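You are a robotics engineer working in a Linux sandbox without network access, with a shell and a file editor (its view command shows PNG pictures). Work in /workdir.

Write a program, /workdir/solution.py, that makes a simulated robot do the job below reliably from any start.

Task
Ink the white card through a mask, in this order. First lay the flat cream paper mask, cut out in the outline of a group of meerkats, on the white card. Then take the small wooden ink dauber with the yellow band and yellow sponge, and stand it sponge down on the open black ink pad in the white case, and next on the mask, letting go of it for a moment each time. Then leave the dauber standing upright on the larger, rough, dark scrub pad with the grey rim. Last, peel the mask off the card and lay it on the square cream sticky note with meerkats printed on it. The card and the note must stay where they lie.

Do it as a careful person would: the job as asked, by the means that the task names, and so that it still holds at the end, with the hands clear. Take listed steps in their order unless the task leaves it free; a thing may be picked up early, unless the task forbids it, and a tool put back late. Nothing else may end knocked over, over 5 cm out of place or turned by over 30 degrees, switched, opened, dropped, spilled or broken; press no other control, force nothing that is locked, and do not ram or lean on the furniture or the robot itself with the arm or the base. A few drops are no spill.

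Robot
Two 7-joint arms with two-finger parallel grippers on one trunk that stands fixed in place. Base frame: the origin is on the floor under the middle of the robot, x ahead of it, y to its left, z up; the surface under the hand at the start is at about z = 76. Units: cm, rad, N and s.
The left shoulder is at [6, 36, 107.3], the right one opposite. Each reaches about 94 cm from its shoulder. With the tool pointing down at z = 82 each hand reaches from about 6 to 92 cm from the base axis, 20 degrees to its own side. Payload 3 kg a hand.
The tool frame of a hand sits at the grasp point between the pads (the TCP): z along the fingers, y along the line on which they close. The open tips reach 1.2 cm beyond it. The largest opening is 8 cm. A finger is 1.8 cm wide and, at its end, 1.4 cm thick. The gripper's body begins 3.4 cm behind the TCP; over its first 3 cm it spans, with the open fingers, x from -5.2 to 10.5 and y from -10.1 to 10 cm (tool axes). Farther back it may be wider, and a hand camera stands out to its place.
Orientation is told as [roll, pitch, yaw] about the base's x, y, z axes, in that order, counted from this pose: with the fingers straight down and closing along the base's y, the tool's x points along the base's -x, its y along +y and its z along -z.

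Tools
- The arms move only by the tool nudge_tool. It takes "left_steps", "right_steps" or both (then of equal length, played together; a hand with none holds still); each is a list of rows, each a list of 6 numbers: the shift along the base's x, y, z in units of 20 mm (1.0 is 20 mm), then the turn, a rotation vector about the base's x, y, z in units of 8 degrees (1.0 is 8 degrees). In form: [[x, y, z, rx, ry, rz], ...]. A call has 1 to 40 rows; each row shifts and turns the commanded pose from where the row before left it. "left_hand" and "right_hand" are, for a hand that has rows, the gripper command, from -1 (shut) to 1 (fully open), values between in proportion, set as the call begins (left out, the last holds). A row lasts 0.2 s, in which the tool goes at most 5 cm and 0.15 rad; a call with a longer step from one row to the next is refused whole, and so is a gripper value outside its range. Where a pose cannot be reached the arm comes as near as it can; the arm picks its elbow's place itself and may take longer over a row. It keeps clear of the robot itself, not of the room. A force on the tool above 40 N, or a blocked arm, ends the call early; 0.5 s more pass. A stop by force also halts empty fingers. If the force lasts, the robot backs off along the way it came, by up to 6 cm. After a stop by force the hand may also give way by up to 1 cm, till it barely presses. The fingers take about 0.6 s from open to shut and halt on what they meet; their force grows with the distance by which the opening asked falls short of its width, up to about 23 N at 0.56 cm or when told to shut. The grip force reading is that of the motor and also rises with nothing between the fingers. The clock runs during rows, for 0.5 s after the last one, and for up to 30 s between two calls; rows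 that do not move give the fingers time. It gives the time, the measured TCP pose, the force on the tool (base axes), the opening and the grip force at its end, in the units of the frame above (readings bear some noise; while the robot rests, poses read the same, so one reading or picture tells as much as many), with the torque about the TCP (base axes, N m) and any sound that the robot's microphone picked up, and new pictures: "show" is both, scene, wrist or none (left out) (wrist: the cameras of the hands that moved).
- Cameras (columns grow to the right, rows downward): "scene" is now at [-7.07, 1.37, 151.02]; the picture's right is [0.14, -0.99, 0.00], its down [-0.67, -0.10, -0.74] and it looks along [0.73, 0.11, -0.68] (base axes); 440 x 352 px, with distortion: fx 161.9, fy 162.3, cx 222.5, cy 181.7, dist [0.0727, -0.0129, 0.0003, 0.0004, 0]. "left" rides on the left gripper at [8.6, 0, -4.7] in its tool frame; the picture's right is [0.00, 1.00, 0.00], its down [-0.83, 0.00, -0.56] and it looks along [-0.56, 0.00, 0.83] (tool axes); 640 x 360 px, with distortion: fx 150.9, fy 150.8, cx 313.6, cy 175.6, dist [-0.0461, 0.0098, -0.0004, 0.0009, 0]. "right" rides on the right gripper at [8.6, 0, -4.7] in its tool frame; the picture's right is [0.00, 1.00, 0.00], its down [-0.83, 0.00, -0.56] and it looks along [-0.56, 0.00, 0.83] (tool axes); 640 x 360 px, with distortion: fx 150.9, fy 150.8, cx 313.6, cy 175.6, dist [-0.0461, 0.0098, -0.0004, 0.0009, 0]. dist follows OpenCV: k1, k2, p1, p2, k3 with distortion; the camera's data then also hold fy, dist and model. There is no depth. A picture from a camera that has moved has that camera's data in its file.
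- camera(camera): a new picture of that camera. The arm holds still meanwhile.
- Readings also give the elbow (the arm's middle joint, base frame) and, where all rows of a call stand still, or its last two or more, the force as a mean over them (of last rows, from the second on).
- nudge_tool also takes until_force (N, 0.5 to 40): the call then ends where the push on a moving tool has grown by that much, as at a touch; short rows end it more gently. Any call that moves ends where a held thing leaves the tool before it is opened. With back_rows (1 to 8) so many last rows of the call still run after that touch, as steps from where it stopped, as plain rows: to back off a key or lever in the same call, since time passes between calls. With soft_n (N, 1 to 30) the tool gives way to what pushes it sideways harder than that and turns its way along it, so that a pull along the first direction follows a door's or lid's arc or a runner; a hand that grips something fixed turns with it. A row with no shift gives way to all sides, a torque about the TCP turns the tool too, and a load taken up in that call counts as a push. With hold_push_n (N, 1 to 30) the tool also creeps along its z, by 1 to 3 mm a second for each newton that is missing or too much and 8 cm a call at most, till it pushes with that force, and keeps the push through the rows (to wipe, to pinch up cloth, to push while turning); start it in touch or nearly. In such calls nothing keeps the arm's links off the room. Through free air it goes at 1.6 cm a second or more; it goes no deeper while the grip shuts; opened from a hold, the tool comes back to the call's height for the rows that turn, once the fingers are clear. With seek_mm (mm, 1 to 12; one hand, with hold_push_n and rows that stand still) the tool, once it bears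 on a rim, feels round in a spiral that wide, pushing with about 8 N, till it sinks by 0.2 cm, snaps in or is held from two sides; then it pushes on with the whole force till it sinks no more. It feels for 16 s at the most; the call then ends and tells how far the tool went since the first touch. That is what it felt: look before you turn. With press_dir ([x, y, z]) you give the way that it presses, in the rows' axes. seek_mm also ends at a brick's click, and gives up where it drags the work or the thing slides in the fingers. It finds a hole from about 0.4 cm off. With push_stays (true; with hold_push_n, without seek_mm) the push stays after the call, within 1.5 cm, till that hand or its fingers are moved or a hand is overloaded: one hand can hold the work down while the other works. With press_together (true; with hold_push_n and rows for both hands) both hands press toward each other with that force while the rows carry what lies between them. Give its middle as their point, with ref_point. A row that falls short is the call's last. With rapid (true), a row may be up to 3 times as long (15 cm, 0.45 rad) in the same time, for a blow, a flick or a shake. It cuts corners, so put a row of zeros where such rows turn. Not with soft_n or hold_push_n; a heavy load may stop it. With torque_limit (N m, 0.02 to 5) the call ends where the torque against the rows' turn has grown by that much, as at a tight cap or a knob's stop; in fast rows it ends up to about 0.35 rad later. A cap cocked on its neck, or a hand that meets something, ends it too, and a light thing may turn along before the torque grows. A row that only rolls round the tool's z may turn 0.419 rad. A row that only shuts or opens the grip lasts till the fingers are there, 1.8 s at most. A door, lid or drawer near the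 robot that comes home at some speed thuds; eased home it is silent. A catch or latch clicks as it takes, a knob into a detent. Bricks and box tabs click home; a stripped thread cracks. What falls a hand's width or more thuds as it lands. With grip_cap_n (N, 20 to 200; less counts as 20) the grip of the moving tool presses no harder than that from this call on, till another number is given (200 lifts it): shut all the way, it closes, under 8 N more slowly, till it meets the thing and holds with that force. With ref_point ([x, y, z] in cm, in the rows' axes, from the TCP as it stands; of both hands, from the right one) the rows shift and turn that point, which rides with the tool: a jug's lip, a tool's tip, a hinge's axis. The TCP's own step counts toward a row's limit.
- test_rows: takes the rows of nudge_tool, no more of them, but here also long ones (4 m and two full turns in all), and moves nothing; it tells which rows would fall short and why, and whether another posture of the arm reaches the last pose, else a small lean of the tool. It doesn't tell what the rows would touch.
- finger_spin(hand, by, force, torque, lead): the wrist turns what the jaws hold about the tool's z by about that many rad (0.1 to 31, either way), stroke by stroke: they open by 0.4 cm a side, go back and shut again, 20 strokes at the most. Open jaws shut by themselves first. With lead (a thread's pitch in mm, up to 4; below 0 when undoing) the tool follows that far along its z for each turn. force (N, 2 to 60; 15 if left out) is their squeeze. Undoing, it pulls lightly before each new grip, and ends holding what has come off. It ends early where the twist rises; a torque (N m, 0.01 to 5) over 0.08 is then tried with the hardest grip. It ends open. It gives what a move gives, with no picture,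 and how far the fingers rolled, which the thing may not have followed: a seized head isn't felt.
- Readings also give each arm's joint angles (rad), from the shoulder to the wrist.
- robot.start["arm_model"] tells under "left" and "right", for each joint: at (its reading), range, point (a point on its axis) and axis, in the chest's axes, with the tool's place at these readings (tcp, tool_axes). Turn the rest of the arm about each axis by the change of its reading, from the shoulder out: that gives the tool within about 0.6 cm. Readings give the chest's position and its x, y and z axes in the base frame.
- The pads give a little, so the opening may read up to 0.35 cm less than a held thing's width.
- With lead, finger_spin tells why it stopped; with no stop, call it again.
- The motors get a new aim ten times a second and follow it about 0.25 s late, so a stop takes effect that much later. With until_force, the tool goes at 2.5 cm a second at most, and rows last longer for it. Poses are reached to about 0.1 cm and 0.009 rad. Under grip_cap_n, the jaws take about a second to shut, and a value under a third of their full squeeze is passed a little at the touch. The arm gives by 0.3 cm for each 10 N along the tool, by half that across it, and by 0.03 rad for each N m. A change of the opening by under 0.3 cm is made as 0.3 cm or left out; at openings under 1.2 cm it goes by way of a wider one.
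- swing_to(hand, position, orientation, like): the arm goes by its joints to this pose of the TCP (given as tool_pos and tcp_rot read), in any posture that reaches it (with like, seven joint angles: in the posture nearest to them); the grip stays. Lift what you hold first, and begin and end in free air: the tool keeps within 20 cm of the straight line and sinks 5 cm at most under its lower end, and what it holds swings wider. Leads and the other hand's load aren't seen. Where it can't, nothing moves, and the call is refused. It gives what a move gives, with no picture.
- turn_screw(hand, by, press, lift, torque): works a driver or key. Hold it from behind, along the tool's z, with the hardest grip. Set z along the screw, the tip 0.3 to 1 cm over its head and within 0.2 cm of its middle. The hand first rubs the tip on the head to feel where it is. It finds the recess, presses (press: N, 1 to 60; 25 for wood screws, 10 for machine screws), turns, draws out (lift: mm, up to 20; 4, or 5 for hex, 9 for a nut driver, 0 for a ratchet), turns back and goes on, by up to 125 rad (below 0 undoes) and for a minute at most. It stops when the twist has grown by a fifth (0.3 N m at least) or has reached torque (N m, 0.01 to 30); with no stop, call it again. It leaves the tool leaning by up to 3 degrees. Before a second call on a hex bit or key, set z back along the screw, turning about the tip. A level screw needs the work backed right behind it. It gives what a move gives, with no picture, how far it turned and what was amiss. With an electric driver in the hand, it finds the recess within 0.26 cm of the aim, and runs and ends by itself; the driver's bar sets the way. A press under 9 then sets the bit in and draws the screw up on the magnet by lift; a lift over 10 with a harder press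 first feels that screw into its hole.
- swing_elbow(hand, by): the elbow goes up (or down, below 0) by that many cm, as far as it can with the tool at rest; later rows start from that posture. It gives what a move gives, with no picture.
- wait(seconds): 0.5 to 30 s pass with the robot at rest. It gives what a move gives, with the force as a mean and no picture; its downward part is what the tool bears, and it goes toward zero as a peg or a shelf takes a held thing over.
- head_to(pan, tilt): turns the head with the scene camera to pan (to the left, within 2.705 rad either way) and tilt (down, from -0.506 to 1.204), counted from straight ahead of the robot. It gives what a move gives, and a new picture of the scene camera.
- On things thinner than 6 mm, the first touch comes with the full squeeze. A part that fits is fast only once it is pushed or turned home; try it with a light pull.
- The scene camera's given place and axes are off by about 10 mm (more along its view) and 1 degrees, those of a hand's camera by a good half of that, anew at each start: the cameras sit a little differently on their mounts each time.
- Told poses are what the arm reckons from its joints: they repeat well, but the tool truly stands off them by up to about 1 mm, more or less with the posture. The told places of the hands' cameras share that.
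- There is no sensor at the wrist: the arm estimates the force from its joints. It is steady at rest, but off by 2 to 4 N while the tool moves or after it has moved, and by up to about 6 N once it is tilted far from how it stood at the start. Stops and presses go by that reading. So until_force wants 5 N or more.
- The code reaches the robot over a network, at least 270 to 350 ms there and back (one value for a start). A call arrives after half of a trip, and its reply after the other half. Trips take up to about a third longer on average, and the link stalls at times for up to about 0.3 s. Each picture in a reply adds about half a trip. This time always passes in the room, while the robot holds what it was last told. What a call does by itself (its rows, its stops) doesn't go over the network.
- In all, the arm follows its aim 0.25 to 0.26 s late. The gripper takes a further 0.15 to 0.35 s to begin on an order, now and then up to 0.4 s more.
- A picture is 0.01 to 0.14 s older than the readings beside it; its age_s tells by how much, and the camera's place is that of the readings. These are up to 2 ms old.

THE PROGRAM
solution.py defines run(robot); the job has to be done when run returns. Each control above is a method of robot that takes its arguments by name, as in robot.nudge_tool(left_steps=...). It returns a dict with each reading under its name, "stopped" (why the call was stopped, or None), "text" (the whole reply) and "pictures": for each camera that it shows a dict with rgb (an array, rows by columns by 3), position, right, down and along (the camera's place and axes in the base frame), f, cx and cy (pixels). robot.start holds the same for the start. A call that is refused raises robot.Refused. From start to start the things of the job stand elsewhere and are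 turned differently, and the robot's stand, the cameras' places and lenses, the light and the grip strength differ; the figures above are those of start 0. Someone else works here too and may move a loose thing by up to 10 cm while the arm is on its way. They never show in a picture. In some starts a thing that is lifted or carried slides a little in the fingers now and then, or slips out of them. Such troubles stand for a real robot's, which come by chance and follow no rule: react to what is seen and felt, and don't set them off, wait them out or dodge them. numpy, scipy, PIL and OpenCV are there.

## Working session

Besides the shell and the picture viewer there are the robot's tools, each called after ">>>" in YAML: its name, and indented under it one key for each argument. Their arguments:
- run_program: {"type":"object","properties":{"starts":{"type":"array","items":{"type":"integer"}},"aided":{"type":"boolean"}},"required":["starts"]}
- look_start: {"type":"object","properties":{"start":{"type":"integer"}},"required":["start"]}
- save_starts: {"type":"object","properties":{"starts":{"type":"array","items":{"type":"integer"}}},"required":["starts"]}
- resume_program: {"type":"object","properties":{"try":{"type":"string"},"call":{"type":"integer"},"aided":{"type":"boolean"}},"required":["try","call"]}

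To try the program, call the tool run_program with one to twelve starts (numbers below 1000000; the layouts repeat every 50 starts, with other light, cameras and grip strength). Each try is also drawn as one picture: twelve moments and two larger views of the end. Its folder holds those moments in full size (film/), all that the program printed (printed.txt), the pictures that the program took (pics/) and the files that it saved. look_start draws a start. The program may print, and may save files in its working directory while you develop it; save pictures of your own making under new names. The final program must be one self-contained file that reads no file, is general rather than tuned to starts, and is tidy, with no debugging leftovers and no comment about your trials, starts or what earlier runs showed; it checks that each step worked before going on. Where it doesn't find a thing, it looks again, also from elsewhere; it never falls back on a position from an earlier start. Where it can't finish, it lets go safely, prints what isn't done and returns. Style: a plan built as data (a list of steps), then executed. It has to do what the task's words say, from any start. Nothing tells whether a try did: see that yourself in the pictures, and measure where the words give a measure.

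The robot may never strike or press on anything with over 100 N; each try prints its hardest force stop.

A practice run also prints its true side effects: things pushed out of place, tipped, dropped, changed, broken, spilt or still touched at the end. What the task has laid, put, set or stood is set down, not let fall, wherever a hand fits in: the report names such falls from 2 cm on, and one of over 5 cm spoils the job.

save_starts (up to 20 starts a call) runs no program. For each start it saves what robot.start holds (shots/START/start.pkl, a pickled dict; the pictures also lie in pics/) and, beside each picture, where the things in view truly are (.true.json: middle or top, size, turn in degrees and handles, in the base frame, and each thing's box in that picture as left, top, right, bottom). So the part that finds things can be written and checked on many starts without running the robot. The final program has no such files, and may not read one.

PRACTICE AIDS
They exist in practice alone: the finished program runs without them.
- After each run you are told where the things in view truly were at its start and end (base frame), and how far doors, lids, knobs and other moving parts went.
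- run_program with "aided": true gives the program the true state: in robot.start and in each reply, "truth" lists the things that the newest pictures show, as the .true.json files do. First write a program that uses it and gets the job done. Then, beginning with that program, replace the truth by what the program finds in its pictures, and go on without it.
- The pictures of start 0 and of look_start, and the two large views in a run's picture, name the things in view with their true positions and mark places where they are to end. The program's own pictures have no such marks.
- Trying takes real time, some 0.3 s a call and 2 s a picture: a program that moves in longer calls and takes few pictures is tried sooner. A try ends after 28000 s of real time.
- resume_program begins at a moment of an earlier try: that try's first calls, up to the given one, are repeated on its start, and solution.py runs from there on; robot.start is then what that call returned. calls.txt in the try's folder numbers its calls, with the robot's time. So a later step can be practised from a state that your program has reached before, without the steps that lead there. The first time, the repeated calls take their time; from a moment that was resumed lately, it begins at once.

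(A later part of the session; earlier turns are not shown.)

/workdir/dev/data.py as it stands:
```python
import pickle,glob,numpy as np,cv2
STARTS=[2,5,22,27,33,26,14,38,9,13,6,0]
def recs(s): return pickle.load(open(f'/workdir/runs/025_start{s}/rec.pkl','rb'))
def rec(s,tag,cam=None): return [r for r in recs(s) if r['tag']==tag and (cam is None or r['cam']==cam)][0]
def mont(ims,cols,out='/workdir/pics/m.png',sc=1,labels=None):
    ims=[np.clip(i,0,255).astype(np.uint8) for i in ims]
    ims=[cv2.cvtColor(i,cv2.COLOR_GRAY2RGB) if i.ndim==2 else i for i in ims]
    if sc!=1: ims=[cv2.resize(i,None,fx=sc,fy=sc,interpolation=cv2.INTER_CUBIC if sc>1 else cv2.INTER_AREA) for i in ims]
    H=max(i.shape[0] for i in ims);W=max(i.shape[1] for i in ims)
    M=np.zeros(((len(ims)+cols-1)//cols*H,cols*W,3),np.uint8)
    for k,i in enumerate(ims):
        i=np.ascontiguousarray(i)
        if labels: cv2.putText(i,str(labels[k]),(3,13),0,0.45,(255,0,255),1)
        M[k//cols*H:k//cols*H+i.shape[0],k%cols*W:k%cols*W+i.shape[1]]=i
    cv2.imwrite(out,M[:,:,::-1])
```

```bash
cd /workdir; cat src/b_vision.py; cat src/z_dev.py; cat src/y_pin.py; cat src/mk.sh; cat dev/sm.sh dev/when.py dev/end.py dev/rr.py dev/ed.py
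```

```text
# ---------------------------------------------------------------- seeing

class View:
    """A hand camera's picture together with the geometry that it was taken in."""

    def __init__(self, picture, tcp, tool, opening, mount):
        self.picture, self.tcp, self.tool, self.opening = picture, tcp, tool, opening
        red, green, blue = np.moveaxis(picture["rgb"].astype(np.float32) + 6.0, -1, 0)
        self.layers = {"light": np.log((red + green + blue) / 3), "blue": np.log(blue / red),
                       "yellow": np.log(np.minimum(red, green) / blue)}
        self.set_mount(mount)

    def set_mount(self, mount):
        """Put the camera at a place in the tool frame, with a roll about its line of sight."""
        if mount is None:
            mount = np.append((self.picture["position"] - self.tcp) @ self.tool, 0.0)
        told = np.array([self.picture[axis] for axis in ("right", "down", "along")], float)
        self.mount, self.eye = mount, self.tcp + self.tool @ mount[:3]
        self.axes = turn(mount[3]) @ told

    def project(self, points):
        lens = self.picture
        ray = (np.asarray(points, float) - self.eye) @ self.axes.T
        depth = np.maximum(ray[..., 2], 1e-3)
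        x, y = ray[..., 0] / depth, ray[..., 1] / depth
        k1, k2, p1, p2, k3 = lens["dist"]
        r2 = np.minimum(x * x + y * y, 9.0)
        radial = 1 + r2 * (k1 + r2 * (k2 + r2 * k3))
        u = lens["f"] * (x * radial + 2 * p1 * x * y + p2 * (r2 + 2 * x * x)) + lens["cx"]
        v = lens["fy"] * (y * radial + p1 * (r2 + 2 * y * y) + 2 * p2 * x * y) + lens["cy"]
        return np.stack([u, v], -1)

    def unproject(self, pixel, z):
        """The point at height z that shows at this pixel."""
        lens = self.picture
        matrix = np.array([[lens["f"], 0, lens["cx"]], [0, lens["fy"], lens["cy"]], [0, 0, 1]])
        flat = cv2.undistortPoints(np.array([[pixel]], float), matrix, np.asarray(lens["dist"]))
        ray = np.append(flat.ravel(), 1.0) @ self.axes
        return self.eye + ray * (z - self.eye[2]) / min(ray[2], -1e-3)

    def pad_marks(self):
        """For each finger pad, the column of its inner side and the row of its tip."""
        half = self.opening / 2
        return np.array([(self.project(self.tcp + self.tool @ [-0.9, side * half, 0.6])[0],
                          self.project(self.tcp + self.tool @ [0.9, side * (half + 0.5), 0.92])[1])
                         for side in (-1, 1)])

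    def clear(self, pixels):
        """Which pixels lie in the picture and are not hidden by the hand."""
        (left, tip), (right, _) = self.pad_marks()
        u, v = pixels[..., 0], pixels[..., 1]
        outside = np.maximum(left - u, u - right)
        lowest = np.where(outside < -4, tip + 45, tip - 4 + np.clip(outside - 35, 0, 45))
        return (u > 1) & (u < self.picture["rgb"].shape[1] - 2) & (v > 1) & (v < lowest)

    def sample(self, layer, points):
        """A layer's values at these points, and whether each of them is in sight."""
        pixels = self.project(points)
        values = ndimage.map_coordinates(self.layers[layer], [pixels[..., 1], pixels[..., 0]],
                                         order=1, mode="nearest")
        return values, self.clear(pixels)


def lattice(half_x, half_y, step):
    return np.meshgrid(*(step * np.arange(-round(half / step), round(half / step) + 1)
                         for half in (half_x, half_y)), indexing="ij")


def edge_along(profile, start, way):
    """Where a brightness profile, followed out of a dark area near `start`, is half way up."""
    near = np.arange(start - 4, start + 5)
    steepest = near[np.argmax(way * np.gradient(profile)[near])]
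    span = steepest + way * np.arange(-3, 4)
    rising = np.maximum.accumulate(profile[span])
    return float(np.interp((rising[0] + rising[-1]) / 2, rising, span))


def find_mount(view):
    """The camera's mount as the black finger pads show it, or None if they are not distinct."""
    grey = np.exp(view.layers["light"])
    dark = cv2.GaussianBlur(grey, (0, 0), 0.8) < 0.47 * np.percentile(grey[195:275, 230:400], 60)
    labels, count = ndimage.label(ndimage.binary_opening(dark, np.ones((7, 7))))
    blobs = [np.nonzero(labels == k) for k in range(1, count + 1)]
    marks = []
    for side, (column, row) in zip((-1, 1), view.pad_marks()):
        near = [(v, u) for v, u in blobs if 250 < len(u) < 1400
                and math.hypot(u.mean() - column - 9 * side, v.mean() - row - 18) < 36]
        if len(near) != 1:
            return None
        v, u = near[0]
        inner = u.max() if side < 0 else u.min()
        tip = edge_along(grey[:, inner + side * np.arange(5, 13)].mean(1), v.min(), -1)
        marks.append((edge_along(grey[round(tip) + np.arange(10, 18)].mean(0), inner, -side), tip))

    def misfit(mount):
        view.set_mount(mount)
        return np.append(view.pad_marks() - marks, 15 * mount[3])

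    return optimize.least_squares(misfit, view.mount).x


def find_patch(view, patch, around, radius):
    """The best place for a rectangle whose four sides all show the patch's contrast."""
    step, blur = 0.2, 0.25
    half = np.array(patch.size) / 2
    x, y = lattice(*[radius + np.hypot(*half) + 1] * 2, step)
    sides = np.round(half / step).astype(int)

    def best_at(heading):
        frame = Place(np.array([*around[:2], patch.z]), heading)
        values, seen = view.sample(patch.layer, frame.point(x, y))
        seen = ndimage.minimum_filter(seen, 5)
        slopes = [ndimage.gaussian_filter(values, blur / step, order) * 3 * blur / step
                  / patch.contrast for order in ((1, 0), (0, 1))]
        weight = seen * np.exp(-(ndimage.maximum_filter(np.hypot(*slopes), 5) / 5) ** 2)
        support = []
        for axis, slope in enumerate(slopes):
            line = ndimage.uniform_filter1d(np.tanh(slope) * weight, 2 * sides[1 - axis], 1 - axis)
            support += [np.roll(line, sides[axis], axis), -np.roll(line, -sides[axis], axis)]
        score = (np.min(support, 0) + np.mean(support, 0)) / 2 * (np.hypot(x, y) <= radius)
        k = np.unravel_index(np.argmax(score), score.shape)
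        return Place(frame.point(x[k], y[k]), heading, float(score[k]))

    period = math.pi / 2 if half[0] == half[1] else math.pi
    found = max(map(best_at, np.arange(-period / 2, period / 2, period / 30)), key=score_of)
    return max(map(best_at, found.heading + np.radians(np.arange(-3, 4))), key=score_of)


def score_of(place):
    return place.score


def mask_stencil(x, y, blur):
    """The mask's softened silhouette at points of its own frame, and the points near it."""
    step, half = 0.04, 150
    shape = np.zeros((2 * half + 1,) * 2, np.uint8)
    cv2.fillPoly(shape, [np.round(MASK_OUTLINE[:, ::-1] / step + half).astype(np.int32)], 1)
    depth = (ndimage.distance_transform_edt(shape) - ndimage.distance_transform_edt(1 - shape))
    depth = ndimage.map_coordinates(depth * step, [x / step + half, y / step + half],
                                    order=1, mode="nearest")
    return 0.5 + 0.5 * np.tanh(depth / blur), depth > -0.9


def find_mask(view, z, contrast, around, radius):
    """The mask lying flat at height z, where it is bluer than its ground by about `contrast`."""
    step = 0.2
    frame = Place(np.array([*around[:2], z]))
    x, y = lattice(radius + 5, radius + 5, step)
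    values, seen = view.sample("blue", frame.point(x, y))
    values, seen = (values / contrast).astype(np.float32), seen.astype(np.float32)
    headings = np.radians(np.arange(-180, 180, 12))
    tx, ty = lattice(5, 5, step)
    cos, sin = np.cos(headings)[:, None, None], np.sin(headings)[:, None, None]
    best = Place(frame.at, 0.0, -1.0)
    for heading, shape, near in zip(headings, *mask_stencil(cos * tx + sin * ty,
                                                            cos * ty - sin * tx, 0.25)):
        mean = (near / near.sum()).astype(np.float32)
        pattern = (mean * (shape - shape[near].mean()) / shape[near].std()).astype(np.float32)
        spread = cv2.filter2D(values ** 2, -1, mean) - cv2.filter2D(values, -1, mean) ** 2
        score = cv2.filter2D(values, -1, pattern) / np.sqrt(np.maximum(spread, 0) + 0.02)
        score *= (cv2.filter2D(seen, -1, mean) > 0.8) & (np.hypot(x, y) <= radius)
        k = np.unravel_index(np.argmax(score), score.shape)
        if score[k] > best.score:
            best = Place(frame.point(x[k], y[k]), heading, float(score[k]))
    return fit_mask(view, contrast, best) if best.score > 0.5 else best


def fit_mask(view, contrast, guess):
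    """Refine the mask's place on its outline, leaving out the head, which may be turned up."""
    x, y = lattice(4.0, 4.4, 0.08)
    shape, near = mask_stencil(x, y, 0.15)
    near &= (x < 1.8) & view.sample("blue", guess.point(x, y))[1]
    if near.sum() < 2000:
        return Place(guess.at, guess.heading, 0.0)
    x, y = x[near], y[near]
    terms = np.column_stack([shape[near], np.ones_like(x), x, y])
    solver = np.linalg.pinv(terms)

    def explain(change):
        place = Place(guess.point(change[0], change[1]), guess.heading + change[2] / 3)
        values = view.sample("blue", place.point(x, y))[0] / contrast
        weights = solver @ values
        signal = max(weights[0], 0.0) * terms[:, 0].std()
        place.score = signal / math.sqrt(signal ** 2 + np.var(values - terms @ weights) + 0.005)
        return place

    simplex = np.vstack([np.zeros(3), 0.2 * np.eye(3)])
    fit = optimize.minimize(lambda change: -explain(change).score, simplex[0], method="Nelder-Mead",
                            options={"initial_simplex": simplex, "xatol": 0.004, "fatol": 1e-4})
    return explain(fit.x)


def head_reach(view, contrast, mask):
    """How far the head reaches along the mask's x: less than HEAD_TIP if it is turned up."""
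    along = np.arange(0.8, 3.6, 0.02)
    x, y = np.meshgrid(along, HEAD_Y + np.linspace(-0.2, 0.2, 9), indexing="ij")
    profile = view.sample("blue", mask.point(x, y))[0].mean(1) / contrast
    level = (np.median(profile[along < 1.6]) + np.median(profile[along > 3.1])) / 2
    return float(along[0] + 0.02 * np.count_nonzero(profile > level))


def shading(view, place):
    """How dark print and ink make the paper round a place."""
    values = view.sample("light", place.point(*lattice(1.2, 2.4, 0.1)))[0]
    return ndimage.gaussian_filter(np.percentile(values, 80) - values, 3)


def draw_dauber(view, foot, axis):
    """How yellow the dauber would show: a picture cut-out and its upper left pixel."""
    heights = np.arange(0.0, 5.01, 0.1)
    radii, shades = (np.interp(heights, DAUBER_PROFILE[:, 0], DAUBER_PROFILE[:, k]) for k in (1, 2))
    angles = np.linspace(0, 2 * math.pi, 20, endpoint=False)
    ring = np.column_stack([np.cos(angles), np.sin(angles)]) @ np.linalg.svd([axis])[2][1:]
    discs = view.project(foot + heights[:, None, None] * axis + radii[:, None, None] * ring)
    margin = 2 + 0.3 * np.ptp(discs[0], axis=0).max()
    corner = np.floor(discs.min((0, 1)) - margin).astype(int)
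    size = np.minimum(np.ceil(discs.max((0, 1)) + margin).astype(int) - corner, 200)
    canvas = np.zeros(3 * size[::-1], np.float32)
    for k in np.argsort(heights * np.dot(view.eye - foot, axis)):
        outline = np.round((discs[k] - corner) * 3 + 1).astype(np.int32)
        cv2.fillConvexPoly(canvas, outline, float(shades[k]))
    small = cv2.resize(canvas, tuple(int(n) for n in size), interpolation=cv2.INTER_AREA)
    return cv2.GaussianBlur(small, (0, 0), 1.0), corner


def match_dauber(view, yellow, place):
    """Slide the drawn dauber over the picture near a place; gives the place where it fits best."""
    axis = place.along(1) - place.at
    start = place.along(-DAUBER_MIDDLE) + DAUBER_RADIUS * UP if place.fallen else place.at
    foot, border, score = start, 220, 0.0
    padded = cv2.copyMakeBorder(yellow, *[border] * 4, cv2.BORDER_CONSTANT, value=0)
    for reach in (12, 3):
        band = view.project(foot + DAUBER_BAND * axis)
        if not view.clear(band):
            return replace(place, score=0.0)
        drawn, corner = draw_dauber(view, foot, axis)
        left, top = np.maximum(corner + border - reach, 0)
        height, width = np.array(drawn.shape) + 2 * reach
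        window = padded[top:top + height, left:left + width]
        gain = cv2.matchTemplate(window, drawn, cv2.TM_CCOEFF) / (drawn.var() * drawn.size + 1e-6)
        scores = cv2.matchTemplate(window, drawn, cv2.TM_CCOEFF_NORMED) * np.clip(gain / 0.5, 0, 1)
        scores = cv2.resize(scores, None, fx=5, fy=5, interpolation=cv2.INTER_CUBIC)
        _, score, _, peak = cv2.minMaxLoc(scores)
        band = band + (np.array(peak) - 2) / 5 - reach
        foot = view.unproject(band, foot[2] + DAUBER_BAND * axis[2]) - DAUBER_BAND * axis
    return replace(place, at=place.at + foot - start, score=float(score))


def yellow_spots(view, wood):
    """How much yellower than the table's wood each pixel is, up to 1, and where that peaks."""
    yellow = np.clip(view.layers["yellow"] - wood - 0.03, 0, None).astype(np.float32) / 0.3
    lit = np.clip((np.exp(view.layers["light"]) - 25) / 20, 0, 1)
    smooth = cv2.GaussianBlur(yellow * lit, (0, 0), 1.2)
    rows, columns = np.nonzero((smooth == ndimage.maximum_filter(smooth, 9)) & (smooth > 0.5))
    spots = np.column_stack([columns, rows]).astype(float)
    return np.minimum(yellow, 1) * lit, spots[view.clear(spots)]


def find_dauber(view, wood, ground, around, radius):
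    """The dauber, standing or fallen; `ground` gives the height of what lies under a point."""
    yellow, spots = yellow_spots(view, wood)

    def under(spot, height):
        for z in (INK_PAD.z, SCRUB_PAD.z, PAPER, TABLE):
            point = view.unproject(spot, z + height) - height * UP
            if ground(point) >= z:
                break
        return point

    guesses = []
    for spot in spots:
        guesses.append(Place(under(spot, DAUBER_BAND)))
        end = under(spot, DAUBER_RADIUS)
        for heading in np.radians(np.arange(0, 360, 20)):
            for drop in {0.0, end[2] - ground(Place(end, heading).point(-3.5, 0))}:
                lying = Place(end, heading, fallen=True, slope=math.asin(drop / 4))
                guesses.append(replace(lying, at=lying.along(DAUBER_MIDDLE - DAUBER_BAND)))
    best = max((match_dauber(view, yellow, guess) for guess in guesses
                if np.linalg.norm(guess.at[:2] - around[:2]) < radius),
               key=score_of, default=Place(around, score=0.0))
    variants = []
    if best.fallen:
        variants = [replace(way, heading=way.heading + change) for way in (best, best.reversed())
                    for change in np.radians(np.arange(-12, 13, 3))]
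    elif 0.5 < best.score < 0.85:
        for heading, slope in itertools.product(np.radians(np.arange(0, 360, 30)), (0.12, 0.24)):
            askew = Place(best.at, heading, slope=slope)
            shift = best.along(DAUBER_BAND) - askew.along(DAUBER_BAND)
            variants.append(replace(askew, at=best.at + shift * (1, 1, 0)))
    return max([best, *(match_dauber(view, yellow, place) for place in variants)], key=score_of)


# ---- development wrapper
import pickle, builtins, time
_log = open('log.txt', 'w'); _truth = {}; _rec = []; _n = [0]
def L(*a): _log.write(' '.join(str(x) for x in a) + '\n'); _log.flush()
def print(*a): L('!!', *a); builtins.print(*a)
def f2(v, d=2): return '[' + ','.join('%.*f' % (d, x) for x in np.ravel(v)) + ']'
_NM = {'mask': 'flat meerkat mask', 'white card': 'white stamped card', 'sticky note': 'stamped sticky note', 'dauber': 'yellow ink dauber', 'ink pad': 'black ink pad', 'scrub pad': 'stamp scrub pad'}
def TT(name):
    t = _truth.get(_NM[name])
    if not t: return ''
    if 'own_corners' in t: return 'T' + f2(t['centre'], 1) + f2(t['own_corners'], 1) + str(t['top_z'])
    return 'T' + f2(t['centre'], 1) + ' tilt ' + str(t.get('tilt'))
class _Robot:
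    def __init__(s, r): s.r = r; s.start = r.start; s.Refused = r.Refused; s.note(r.start)
    def note(s, x):
        t = x.get('truth')
        if t:
            for y in (t.get('things', t) if isinstance(t, dict) else t): _truth[y['name']] = y
    def __getattr__(s, name):
        def call(**kw):
            try: x = getattr(s.r, name)(**kw)
            except s.Refused as e: L('!! REFUSED', name, str(e)[:300]); raise
            _n[0] += 1; s.note(x)
            if name in ('nudge_tool', 'swing_to'):
                h = kw.get('hand') or ('left' if 'left_steps' in kw else 'right')
                L('  .%d t%.0f %s%s' % (_n[0], x['clock'], h[0], len(kw[h + '_steps']) if name == 'nudge_tool' else 'SWING'), f2(x[h + '_tool_pos']), f2(x[h + '_tcp_rot'], 3), 'F' + f2(x[h + '_contact_force'], 0), 'w%.2f g%.0f' % (x[h + '_gripper_width'], x[h + '_gripper_force']), 'q' + f2(x[h + '_joint angles'], 1), 'e' + f2(x[h + '_elbow'], 0), ('STOP ' + x['stopped']) if x['stopped'] else '', ('SOUND ' + str(x['sound'])) if x.get('sound') else '')
            return x
        return call
def _wrap(cls, name, say):
    f = getattr(cls, name)
    def g(s, *a, **k):
        r = f(s, *a, **k); say(s, a, r); return r
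    setattr(cls, name, g)
def _look(s, a, v):
    _rec.append(dict(n=_n[0], cam=s.side, pic=v.picture, tcp=v.tcp, tool=v.tool, w=v.opening, mount=s.mount, wood=s.wood, truth={k: _truth.get(n) for k, n in _NM.items()}))
_wrap(Hand, 'look', _look)
def _P(p): return 'none' if p is None else '%s %.1f s%.2f%s' % (f2(p.at), math.degrees(p.heading), p.score, ' FALLEN' if p.fallen else '')
_wrap(Job, 'spot', lambda s, a, r: L('#%d spot' % _n[0], a[0], _P(r), TT(a[0])[:18] if a[0] != 'dauber' else TT(a[0])))
_wrap(Job, 'hover', lambda s, a, r: L('#%d hover' % _n[0], _P(r[0]), 'reach %.2f' % r[1], TT('mask')))
_wrap(Job, 'calibrate', lambda s, a, r: L('#%d calib' % _n[0], f2(s.hand.mount), 'wood %.2f' % s.hand.wood))
_wrap(Job, 'take_mask', lambda s, a, r: L('#%d took' % _n[0], f2(s.hand.at), 'w%.2f' % s.hand.opening, TT('mask')))
_wrap(Job, 'raise_tab', lambda s, a, r: L('#%d tab' % _n[0], a[1], r))
_wrap(Job, 'pinch_tab', lambda s, a, r: L('#%d pinch' % _n[0], r, 'w%.2f' % s.hand.opening))
_wrap(Job, 'straddle', lambda s, a, r: L('#%d straddle' % _n[0], r, '%.2f' % (s.hand.at[2] - a[0][2])))
_wrap(Job, 'take_dauber', lambda s, a, r: L('#%d gripped' % _n[0], 'w%.2f' % s.hand.opening))
_sh = []; _shading = shading
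def shading(*a): _sh.append(_shading(*a)); return _sh[-1]
_carry = carry_out
def carry_out(job, step):
    L('== %d' % _n[0], step.text); r = _carry(job, step); L('   ', TT('mask'), TT('white card')[:43], TT('dauber'), 'blot %.2f' % ((_sh[-1] - _sh[-2]).max() if len(_sh) > 1 else -1)); return r
_run = run
def run(robot):
    try: _run(_Robot(robot))
    finally: pickle.dump(_rec, open('rec.pkl', 'wb'))

CARD_SPOT = (-0.7, -2.2)
def _card():
    c = np.array(_truth['white stamped card']['own_corners']); d = c[0] - c[1]
    return Place(np.append(c[:, :2].mean(0), PAPER), math.atan2(d[1], d[0]) - math.pi / 2), c[:, :2]
def _mask():
    c = np.array(_truth['flat meerkat mask']['own_corners']); d = c[0] - c[1]
    p = Place(np.append(c[:2, :2].mean(0), PAPER), math.atan2(d[1], d[0]) - math.pi / 2)
    return Place(p.point(1.4, 0), p.heading)
def _pin(job, wide):
    helper, card = job.helper, _card()[0]
    if wide:
        helper.arrive(card.point(0, 5.9, 2.5), facing(card.heading - helper.yaw, -0.83), 6.4)
        m0 = np.array(helper.reply['left_moment'])
        helper.touch(1.8, pace=0.06); m1 = np.array(helper.reply['left_moment']) - m0
        helper.press(10, 8, stays=True); m2 = np.array(helper.reply['left_moment']) - m0
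        return 'm%.2f/%.2f' % (m1[1], m2[1])
    helper.arrive(card.point(*CARD_CORNER, 2.5), Rotation.from_euler("y", -0.04).as_matrix() @ facing(-helper.yaw, -0.83), 1.2)
    helper.touch(1.8, pace=0.06); helper.press(6, 6, stays=True)
    return ''
_rng = np.random.default_rng(1)
def _cycle(job, wide, grip):
    global WAIST_GRIP
    WAIST_GRIP = grip
    hand, helper = job.hand, job.helper
    helper.reply = hand.reply
    dauber = job.locate(DAUBER)
    if dauber.fallen: job.take_dauber(job.seen[MASK])
    else: job.take_standing_dauber(dauber, job.seen[MASK])
    card = _card()[0]
    hand.travel(card.point(-3, -9, 8.5), facing(hand.yaw)); hand.look()
    card, c0 = _card()
    if abs(card.heading) > 0.6: raise Impasse('card gone')
    out = []
    try:
        out.append(_pin(job, wide))
        lean, height = job.grasp
        for k in range(4):
            foot = _mask().point(*(np.add(INK_SPOT, _rng.uniform(-0.2, 0.2, 2))))
            hand.arrive(foot + (height + 1.6) * UP, hand.stance(foot, lean)) if k == 0 else hand.move(foot + (height + 1.6) * UP, pace=1.0)
            tag = ''
            try: hand.touch(2.4); hand.press(10, 16)
            except Slip: raise
            except Setback as e: tag = '!40' if 'limit' in str(e) else '!?'
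            if k < 3: hand.move(np.append(hand.at[:2], foot[2] + height + 1.6), pace=0.5)
            else: job.leave_dauber(foot)
            hand.look(); c1 = _card()[1]; out.append('%.1f%s' % (np.linalg.norm(c1 - c0, axis=1).max(), tag)); c0 = c1
    finally:
        L('P', 'wide' if wide else 'one', grip, *out, 'h%.0f' % math.degrees(_card()[0].heading), 't%s' % _truth['yellow ink dauber']['tilt'])
        hand.rise(CRUISE - 1); hand.move(card.point(-3, -9, 8.5), pace=2.0, within=1.0); helper.park()
_run2 = run
def run(robot):
    global PLAN
    wide = robot.start['truth'] is not None and _WIDE
    PLAN = PLAN[:3] + [Step('go', 'right', _cycle, (w, g), 4) for w, g in ((1, 2.8), (0, 2.8), (1, 4.0), (0, 4.0), (1, 2.95), (0, 2.95)) * 2]
    _run2(robot)
_WIDE = True
#!/bin/bash
cd /workdir/src; cat a_head.py b_vision.py c_hand.py d_job.py "$@" > ../solution.py; python3 -c "import ast;ast.parse(open('/workdir/solution.py').read())"
#!/bin/bash
# sm.sh RUN : short summary of every start of a run
cd /workdir
for d in runs/$1_*; do echo "## $d $(grep -c '^  \.' $d/log.txt) calls; none-looks $(grep -c 'spot.* none' $d/log.txt); tabs $(grep -c '^#.* tab ' $d/log.txt); swings $(grep -c SWING $d/log.txt); took $(grep -o 'took.* w[0-9.]*' $d/log.txt | grep -o 'w.*' | tr '\n' ' '); $(grep -o 'blot.*' $d/log.txt | tail -1)"; grep -E '^!!' $d/log.txt | cut -c1-${2:-150}; grep -E 'STOP|SOUND' $d/log.txt | grep -v 'force on the tool.*changed' | grep -v 'left the tool'| cut -c1-240; done
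import sys,glob,pickle,math,numpy as np
# when.py RUN : looks between which the card moved
def ang(t):
    c=np.array(t['own_corners']).reshape(-1,3); d=c[0]-c[1]; return math.degrees(math.atan2(d[1],d[0]))
for d in sorted(glob.glob(f'/workdir/runs/{sys.argv[1]}_*')):
    R=[r for r in pickle.load(open(d+'/rec.pkl','rb')) if r['truth'].get('white card')]
    out=[]
    for p,q in zip(R,R[1:]):
        a,b=p['truth']['white card'],q['truth']['white card']; m=np.abs(np.subtract(a['own_corners'],b['own_corners'])).max()
        if m>float(sys.argv[2]) : out.append('%d-%d: %.1f/%.0f'%(p['n'],q['n'],m,ang(b)-ang(a)))
    print(d.split('/')[-1],out, [l[3:].strip()[:22] for l in open(d+'/log.txt') if l.startswith('==')][2:6] if out else '')
import sys,glob,re,numpy as np,math
# end.py RUN : card drift and turn after each step; the presses (z before, after, force)
for d in sorted(glob.glob(f'/workdir/runs/{sys.argv[1]}_*')):
    log=open(d+'/log.txt').read()
    T=[re.findall(r'T\[([-\d.,]+)\](\[[-\d.,]+)?',l) for l in log.split('\n') if l.startswith('    T')]
    T=[t for t in T if len(t)==3]
    C=[np.array(t[1][0].split(','),float) for t in T]
    K=[np.array(t[1][1][1:].strip(',').split(',')[:5],float) for t in T]
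    A=[round(math.degrees(math.atan2(k[3]-k[0],k[1]-k[4]))) for k in K]
    P=re.findall(r',([\d.]+)\] \S+ F\S+ w.*\n  \.\d+ t\d+ \w16 \[[-\d.]+,[-\d.]+,([\d.]+)\] \S+ F\[[-\d]+,[-\d]+,([-\d]+)\] w1\.[5-9]',log)
    if T: print(d[-11:],'card',' '.join('%.1f/%d'%(np.linalg.norm(c-C[0]),a) for c,a in zip(C[1:],A[1:])),'| press',' '.join('%s%+.2f(%s)'%(a,float(b)-float(a),f) for a,b,f in P if abs(float(a)-float(b))<1.8))
import sys; sys.path.insert(0,'/workdir/dev')
from data import *
import glob
def RR(run): return pickle.load(open(glob.glob(f'/workdir/runs/{run}*/rec.pkl')[0],'rb'))
if __name__=='__main__':
    run=sys.argv[1]; ns=[int(x) for x in sys.argv[2].split(',')]; sc=float(sys.argv[3]) if len(sys.argv)>3 else 1
    crop=[int(x) for x in sys.argv[4].split(',')] if len(sys.argv)>4 else [0,0,640,360]
    R={r['n']:r for r in RR(run)}
    mont([R[n]['pic']['rgb'][crop[1]:crop[3],crop[0]:crop[2]] for n in ns],min(len(ns),max(1,int(1300/((crop[2]-crop[0])*sc)))),sc=sc,labels=ns)
import re
def sub(path, old, new):
    path='/workdir/src/'+path; s=open(path).read()
    assert s.count(old)==1, (path, s.count(old), old)
    open(path,'w').write(s.replace(old,new))
a,b,c,d,z='a_head.py','b_vision.py','c_hand.py','d_job.py','z_dev.py'
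```

```bash
cd /workdir; ls runs | tail -12; ls runs/096_start117; sed -n '400,440p' runs/096_start117/calls.txt | cut -c1-220
```

```text
092_start113
092_start115
092_start116
092_start117
092_start118
092_start84
093_start117
094_start117
095_start108
095_start117
096_start115
096_start117
calls.txt
film
film.png
log.txt
pics
printed.txt
rec.pkl
solution.py
400 875.7 s nudge_tool
401 877.1 s nudge_tool
402 878.2 s nudge_tool
403 880.0 s nudge_tool
404 882.0 s nudge_tool
405 883.9 s nudge_tool
406 885.2 s swing_to
407 889.1 s nudge_tool
408 890.3 s nudge_tool
409 891.6 s nudge_tool
410 892.6 s nudge_tool
411 895.0 s nudge_tool
412 896.8 s nudge_tool
413 899.6 s nudge_tool
414 901.7 s nudge_tool
415 904.1 s nudge_tool
416 905.8 s nudge_tool
417 907.3 s nudge_tool
418 908.5 s nudge_tool
419 911.1 s nudge_tool
420 914.1 s nudge_tool
421 915.8 s nudge_tool
422 920.7 s nudge_tool
423 923.2 s nudge_tool
424 925.0 s nudge_tool
425 926.6 s nudge_tool
426 927.9 s nudge_tool
427 929.2 s nudge_tool
428 931.9 s nudge_tool
429 936.0 s nudge_tool
430 937.8 s nudge_tool
431 939.1 s nudge_tool
432 940.1 s nudge_tool
433 941.6 s nudge_tool
434 944.1 s nudge_tool
435 948.2 s nudge_tool
436 949.9 s nudge_tool
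437 951.2 s nudge_tool
438 952.5 s nudge_tool
439 953.5 s nudge_tool
440 955.0 s nudge_tool
```

```bash
cd /workdir; grep -n '^P\|^!!' runs/096_start117/log.txt | cut -c1-150; awk '/^  \.40[6-9] |^  \.4[12][0-9] |^  \.43[0-3] /' runs/096_start117/log.txt | cut -c1-130; python3 dev/rr.py 096_start117 410,432 1
```

```text
199:P wide 2.8 m0.08/0.13 0.1 0.1 0.1 0.0 h0 t0
250:P one 2.8  0.1 0.1 0.1 0.1 h0 t0
300:P wide 4.0 m0.31/0.40 0.1 0.0 0.0 0.0 h0 t4
351:P one 4.0  0.4 1.1 6.0 0.1 h31 t1
404:P wide 2.95 m0.05/0.08 0.1 0.1 0.1 0.1 h31 t0
457:P one 2.95  0.8 0.3 0.3 0.1 h25 t0
514:P wide 2.8 m0.16/0.09 8.5 0.1 0.1 0.1 h-9 t0
570:P one 2.8  0.1 0.1 0.1 0.0 h-8 t0
621:P wide 4.0 m0.10/0.17 0.1 0.0 0.1 0.1 h-8 t3
672:P one 4.0  0.4 0.1 0.0 0.1 h-7 t4
723:P wide 2.95 m0.16/0.27 0.1 0.1 0.0 0.1 h-7 t0
774:P one 2.95  0.2 0.1 0.2 0.1 h-9 t0
  .406 t885 lSWING [60.50,17.55,91.20] [-0.066,0.829,1.515] F[0,-2,2] w1.17 g0 q[-0.6,0.5,0.8,2.2,0.8,0.7,1.0] e[25,42,133]  
  .407 t889 l14 [42.03,38.00,99.97] [-0.002,-0.002,-0.002] F[-1,-2,1] w1.17 g0 q[-0.7,-0.6,0.6,2.7,0.4,0.9,-0.4] e[-0,25,137]  
  .408 t890 r2 [61.27,0.48,87.16] [-0.019,-0.014,1.571] F[1,-0,-2] w4.45 g0 q[0.3,0.6,0.3,1.8,-0.2,0.8,-0.8] e[28,-26,129]  
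  .409 t892 r2 [58.60,7.16,84.82] [-0.003,0.000,1.569] F[1,-2,-1] w4.45 g0 q[0.4,0.7,0.3,1.7,-0.3,0.8,-0.7] e[29,-23,126]  
  .410 t893 r1 [58.53,7.21,84.81] [-0.002,0.000,1.571] F[2,-2,-2] w4.45 g0 q[0.4,0.7,0.3,1.7,-0.3,0.8,-0.7] e[29,-23,126]  
  .411 t895 r2 [58.79,6.99,83.39] [-0.002,0.000,1.571] F[2,-2,-0] w4.95 g0 q[0.4,0.7,0.3,1.7,-0.3,0.8,-0.7] e[29,-23,126]  
  .412 t897 r4 [58.79,6.98,83.40] [-0.002,0.000,1.569] F[2,-2,-0] w4.95 g0 q[0.4,0.7,0.3,1.7,-0.3,0.8,-0.7] e[29,-23,126]  
  .413 t900 r10 [58.85,6.98,79.04] [-0.002,0.000,1.569] F[2,-0,0] w4.95 g0 q[0.4,0.8,0.3,1.6,-0.3,0.7,-0.7] e[31,-22,123]  
  .414 t902 r4 [58.84,6.98,79.06] [-0.002,0.000,1.571] F[2,-0,0] w2.55 g0 q[0.4,0.8,0.3,1.6,-0.3,0.7,-0.7] e[31,-22,123]  
  .415 t904 r4 [58.81,6.98,79.12] [-0.002,0.000,1.571] F[1,-1,1] w1.29 g34 q[0.4,0.8,0.3,1.6,-0.3,0.7,-0.7] e[31,-22,123]  
  .416 t906 r4 [58.78,6.98,84.13] [0.000,0.000,1.569] F[2,-2,-2] w1.29 g34 q[0.4,0.7,0.3,1.7,-0.3,0.8,-0.7] e[29,-23,126]  
  .417 t907 r3 [60.95,0.71,84.82] [-0.002,0.000,1.571] F[0,1,-1] w1.29 g34 q[0.3,0.6,0.3,1.8,-0.3,0.8,-0.8] e[29,-26,128]  
  .418 t908 r1 [60.97,0.68,84.81] [-0.002,0.000,1.569] F[0,1,-0] w1.29 g34 q[0.3,0.6,0.3,1.8,-0.3,0.8,-0.8] e[29,-26,128]  
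  .419 t911 l8 [49.35,26.59,92.08] [0.002,0.003,1.016] F[0,2,0] w6.44 g0 q[-1.1,-0.2,1.4,2.6,0.4,0.7,1.0] e[11,28,138]  
  .420 t914 l10 [56.94,15.42,84.18] [-0.007,0.829,2.020] F[2,-1,3] w6.44 g0 q[-2.1,-0.5,2.4,2.3,2.0,0.9,0.7] e[21,21,132]  
  .421 t916 l4 [56.74,15.35,78.83] [0.005,0.827,2.030] F[-1,0,3] w6.44 g0 q[-2.1,-0.6,2.4,2.3,2.1,0.9,0.7] e[23,19,129]  
  .422 t921 l33 [56.80,15.36,77.92] [0.002,0.826,2.028] F[1,-0,4] w6.44 g0 q[-2.1,-0.7,2.4,2.3,2.1,0.9,0.7] e[24,18,128] STOP stop
  .423 t923 l8 [56.83,15.36,77.90] [0.000,0.829,2.026] F[-1,0,11] w6.44 g0 q[-2.1,-0.7,2.4,2.3,2.1,0.9,0.7] e[24,18,128]  
  .424 t925 r5 [54.95,8.42,84.31] [0.005,-0.022,1.541] F[10,-19,3] w1.28 g34 q[0.4,0.7,0.3,1.8,-0.3,0.7,-0.7] e[28,-23,128]  
  .425 t927 r3 [53.84,9.69,80.56] [-0.003,0.018,1.599] F[4,-3,2] w1.28 g34 q[0.5,0.7,0.3,1.7,-0.3,0.7,-0.6] e[29,-21,125]  
  .426 t928 r2 [54.13,9.29,80.67] [0.000,0.007,1.585] F[3,-1,0] w1.28 g34 q[0.5,0.7,0.3,1.7,-0.3,0.7,-0.6] e[29,-21,126]  
  .427 t929 r2 [54.25,9.17,80.55] [-0.002,0.007,1.576] F[2,-0,1] w1.28 g34 q[0.5,0.7,0.3,1.7,-0.3,0.7,-0.6] e[29,-21,125]  
  .428 t932 r22 [54.37,9.18,79.91] [-0.005,0.000,1.576] F[3,-1,-0] w1.28 g34 q[0.5,0.7,0.3,1.7,-0.3,0.7,-0.6] e[29,-21,125] STOP s
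  .429 t936 r16 [54.41,9.20,79.08] [-0.012,-0.014,1.572] F[-0,-4,8] w1.28 g34 q[0.5,0.8,0.3,1.8,-0.3,0.7,-0.6] e[29,-21,125]  
  .430 t938 r4 [54.30,9.17,80.17] [-0.005,0.003,1.572] F[1,-0,-1] w1.28 g34 q[0.5,0.7,0.3,1.7,-0.3,0.7,-0.6] e[29,-21,125]  
  .431 t939 r2 [54.37,9.17,80.40] [-0.005,-0.005,1.573] F[0,-0,-1] w1.28 g34 q[0.5,0.7,0.3,1.8,-0.3,0.7,-0.6] e[29,-21,125]  
  .432 t940 r1 [54.37,9.17,80.39] [-0.005,-0.005,1.573] F[0,-0,-1] w1.28 g34 q[0.5,0.7,0.3,1.8,-0.3,0.7,-0.6] e[29,-21,125]  
  .433 t942 r2 [54.59,9.08,80.64] [-0.009,-0.006,1.576] F[-2,-2,-1] w1.28 g34 q[0.5,0.7,0.3,1.7,-0.3,0.7,-0.6] e[29,-21,126]  
```

View /workdir/pics/m.png

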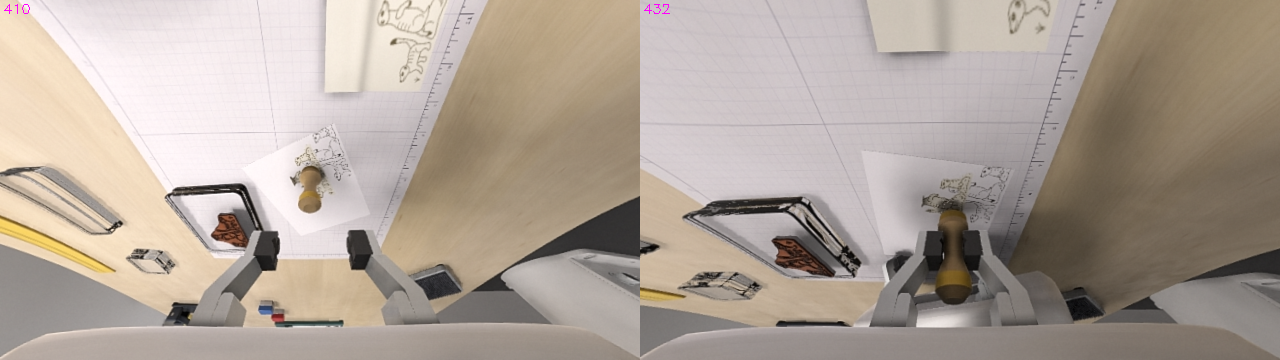

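```bash
cd /workdir; grep -n '^P\|^!!' runs/095_start108/log.txt | cut -c1-150; grep -n -B3 -A3 'STOP.*limit' runs/095_start108/log.txt | cut -c1-330; grep -h ' l8 \| l3[0-9] ' runs/095_start108/log.txt runs/096_start115/log.txt | grep 'w6.4\|w6.3' | grep ',7[78]\.' | cut -c1-85 | head -30
```

```text
172:P wide 2.8 m-0.04/0.18 0.1 0.0 0.1 0.1 h1 t0
223:P wide 4.0 m-0.23/-0.20 0.1 0.1 0.1 0.1 h0 t1
273:P wide 2.8 m-0.02/0.03 0.1 0.0 0.0 0.0 h1 t0
324:P wide 4.0 m0.08/0.08 0.1 0.0 0.1 0.1 h0 t1
375:P wide 2.8 m0.10/0.16 0.1 0.1 0.0 0.0 h0 t0
426:P wide 4.0 m-0.18/-0.04 0.1 0.1 0.0 0.1 h0 t0
477:P wide 2.8 m-0.13/-0.12 0.1 0.1 0.1 0.1 h0 t0
499:P wide 4.0 h0 t1
503:!! go: the left hand was stopped in row 2 (left hand): the force on the tool passed its limit at 40 N (the readings are from after the stop); the 
558:P wide 4.0 m0.19/0.22 0.0 0.1 0.1 0.1 h-3 t0
495-  .439 t928 l14 [56.40,11.00,84.16] [0.005,0.829,1.578] F[-2,2,1] w6.37 g0 q[0.1,0.4,0.2,2.2,1.3,0.7,0.7] e[26,32,132]  
496-  .440 t929 l4 [56.42,11.03,78.86] [-0.002,0.829,1.571] F[-2,1,2] w6.37 g0 q[0.1,0.6,0.2,2.1,1.4,0.7,0.6] e[30,31,129]  
497-  .441 t935 l33 [56.41,11.03,77.80] [0.000,0.829,1.572] F[-1,1,2] w6.37 g0 q[0.1,0.6,0.2,2.1,1.4,0.7,0.6] e[30,31,129] STOP stopped in row 22 (left hand): the force on the tool changed by as much as was asked; the commanded pose now lies on the row's line, as far along as the tool got 
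498:  .442 t936 l8 [56.49,11.00,77.85] [-0.003,0.831,1.569] F[-2,1,2] w6.37 g0 q[0.1,0.6,0.2,2.1,1.4,0.7,0.6] e[30,31,129] STOP stopped in row 2 (left hand): the force on the tool passed its limit at 40 N (the readings are from after the stop); the commanded pose is now the measured one 
499-P wide 4.0 h0 t1
500-  .443 t937 r2 [53.39,-3.85,84.83] [0.002,0.000,1.573] F[1,-3,-0] w1.78 g31 q[0.3,0.4,0.3,2.1,-0.2,0.6,-0.8] e[25,-28,133]  
501-  .444 t939 l5 [56.49,10.91,84.25] [-0.003,0.831,1.569] F[-2,0,-2] w6.37 g0 q[0.1,0.4,0.2,2.2,1.3,0.7,0.7] e[26,32,132]  
  .114 t230 l33 [56.00,11.46,77.92] [-0.007,0.833,1.578] F[-2,0,1] w6.37 g0 q[0.1,0.6
  .115 t232 l8 [56.03,11.46,77.89] [-0.006,0.834,1.578] F[-4,1,11] w6.37 g0 q[0.1,0.6
  .160 t329 l33 [56.04,11.35,77.88] [-0.002,0.833,1.585] F[-1,-0,3] w6.37 g0 q[0.1,0.
  .161 t332 l8 [56.06,11.35,77.87] [-0.002,0.834,1.583] F[-3,0,10] w6.37 g0 q[0.1,0.6
  .207 t430 l33 [56.11,11.39,77.89] [-0.002,0.829,1.574] F[-2,0,3] w6.37 g0 q[0.1,0.6
  .208 t433 l8 [56.13,11.38,77.88] [-0.003,0.831,1.573] F[-3,0,10] w6.37 g0 q[0.1,0.6
  .253 t531 l33 [56.10,11.45,77.91] [-0.006,0.829,1.574] F[-1,1,2] w6.37 g0 q[0.1,0.6
  .254 t533 l8 [56.13,11.45,77.89] [-0.003,0.833,1.575] F[-3,1,10] w6.37 g0 q[0.1,0.6
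  .300 t632 l33 [56.15,11.36,77.90] [-0.004,0.831,1.572] F[-1,1,3] w6.37 g0 q[0.1,0.6
  .301 t634 l8 [56.17,11.37,77.89] [-0.003,0.834,1.572] F[-2,1,10] w6.37 g0 q[0.1,0.6
  .347 t733 l33 [56.21,11.32,77.90] [-0.005,0.834,1.576] F[-2,-1,2] w6.37 g0 q[0.1,0.
  .348 t735 l8 [56.24,11.31,77.87] [-0.003,0.838,1.576] F[-4,0,11] w6.37 g0 q[0.1,0.6
  .394 t834 l33 [56.31,11.15,77.91] [0.000,0.829,1.566] F[-1,-0,2] w6.37 g0 q[0.1,0.6
  .395 t837 l8 [56.35,11.15,77.89] [-0.002,0.831,1.562] F[-3,0,9] w6.37 g0 q[0.1,0.6,
  .441 t935 l33 [56.41,11.03,77.80] [0.000,0.829,1.572] F[-1,1,2] w6.37 g0 q[0.1,0.6,
  .442 t936 l8 [56.49,11.00,77.85] [-0.003,0.831,1.569] F[-2,1,2] w6.37 g0 q[0.1,0.6,
  .468 t989 l33 [56.39,11.06,77.91] [-0.006,0.833,1.525] F[-2,1,4] w6.37 g0 q[0.1,0.6
  .469 t992 l8 [56.41,11.06,77.90] [-0.006,0.834,1.525] F[-3,1,10] w6.37 g0 q[0.1,0.6
  .124 t255 l33 [56.06,6.45,77.91] [-0.005,0.827,1.564] F[1,-0,2] w6.43 g0 q[0.3,0.6,
  .125 t258 l8 [56.08,6.45,77.88] [-0.003,0.831,1.564] F[-0,-0,11] w6.43 g0 q[0.3,0.6
  .218 t460 l33 [56.07,6.42,77.93] [0.002,0.836,1.571] F[-1,-0,2] w6.36 g0 q[0.3,0.6,
  .219 t462 l8 [56.10,6.41,77.91] [-0.002,0.838,1.567] F[0,-1,8] w6.36 g0 q[0.3,0.6,0
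  .310 t658 l33 [56.15,6.38,77.91] [-0.002,0.827,1.572] F[2,0,2] w6.44 g0 q[0.3,0.6,0
  .311 t661 l8 [56.16,6.38,77.89] [-0.003,0.829,1.571] F[2,-0,11] w6.44 g0 q[0.3,0.6,
  .404 t862 l33 [56.29,6.35,77.92] [0.000,0.833,1.562] F[1,-1,1] w6.36 g0 q[0.3,0.6,0
  .405 t864 l8 [56.32,6.34,77.90] [-0.003,0.827,1.557] F[-1,-0,10] w6.36 g0 q[0.3,0.6
  .497 t1063 l33 [56.29,6.32,77.93] [-0.001,0.831,1.552] F[0,-0,2] w6.44 g0 q[0.3,0.6
  .498 t1066 l8 [56.33,6.30,77.90] [-0.002,0.832,1.550] F[-1,1,12] w6.44 g1 q[0.3,0.6
  .589 t1259 l33 [56.38,6.29,77.93] [-0.012,0.827,1.550] F[-0,0,2] w6.39 g0 q[0.3,0.6
  .590 t1261 l8 [56.41,6.29,77.90] [-0.003,0.831,1.555] F[-2,0,9] w6.39 g0 q[0.3,0.6,
```

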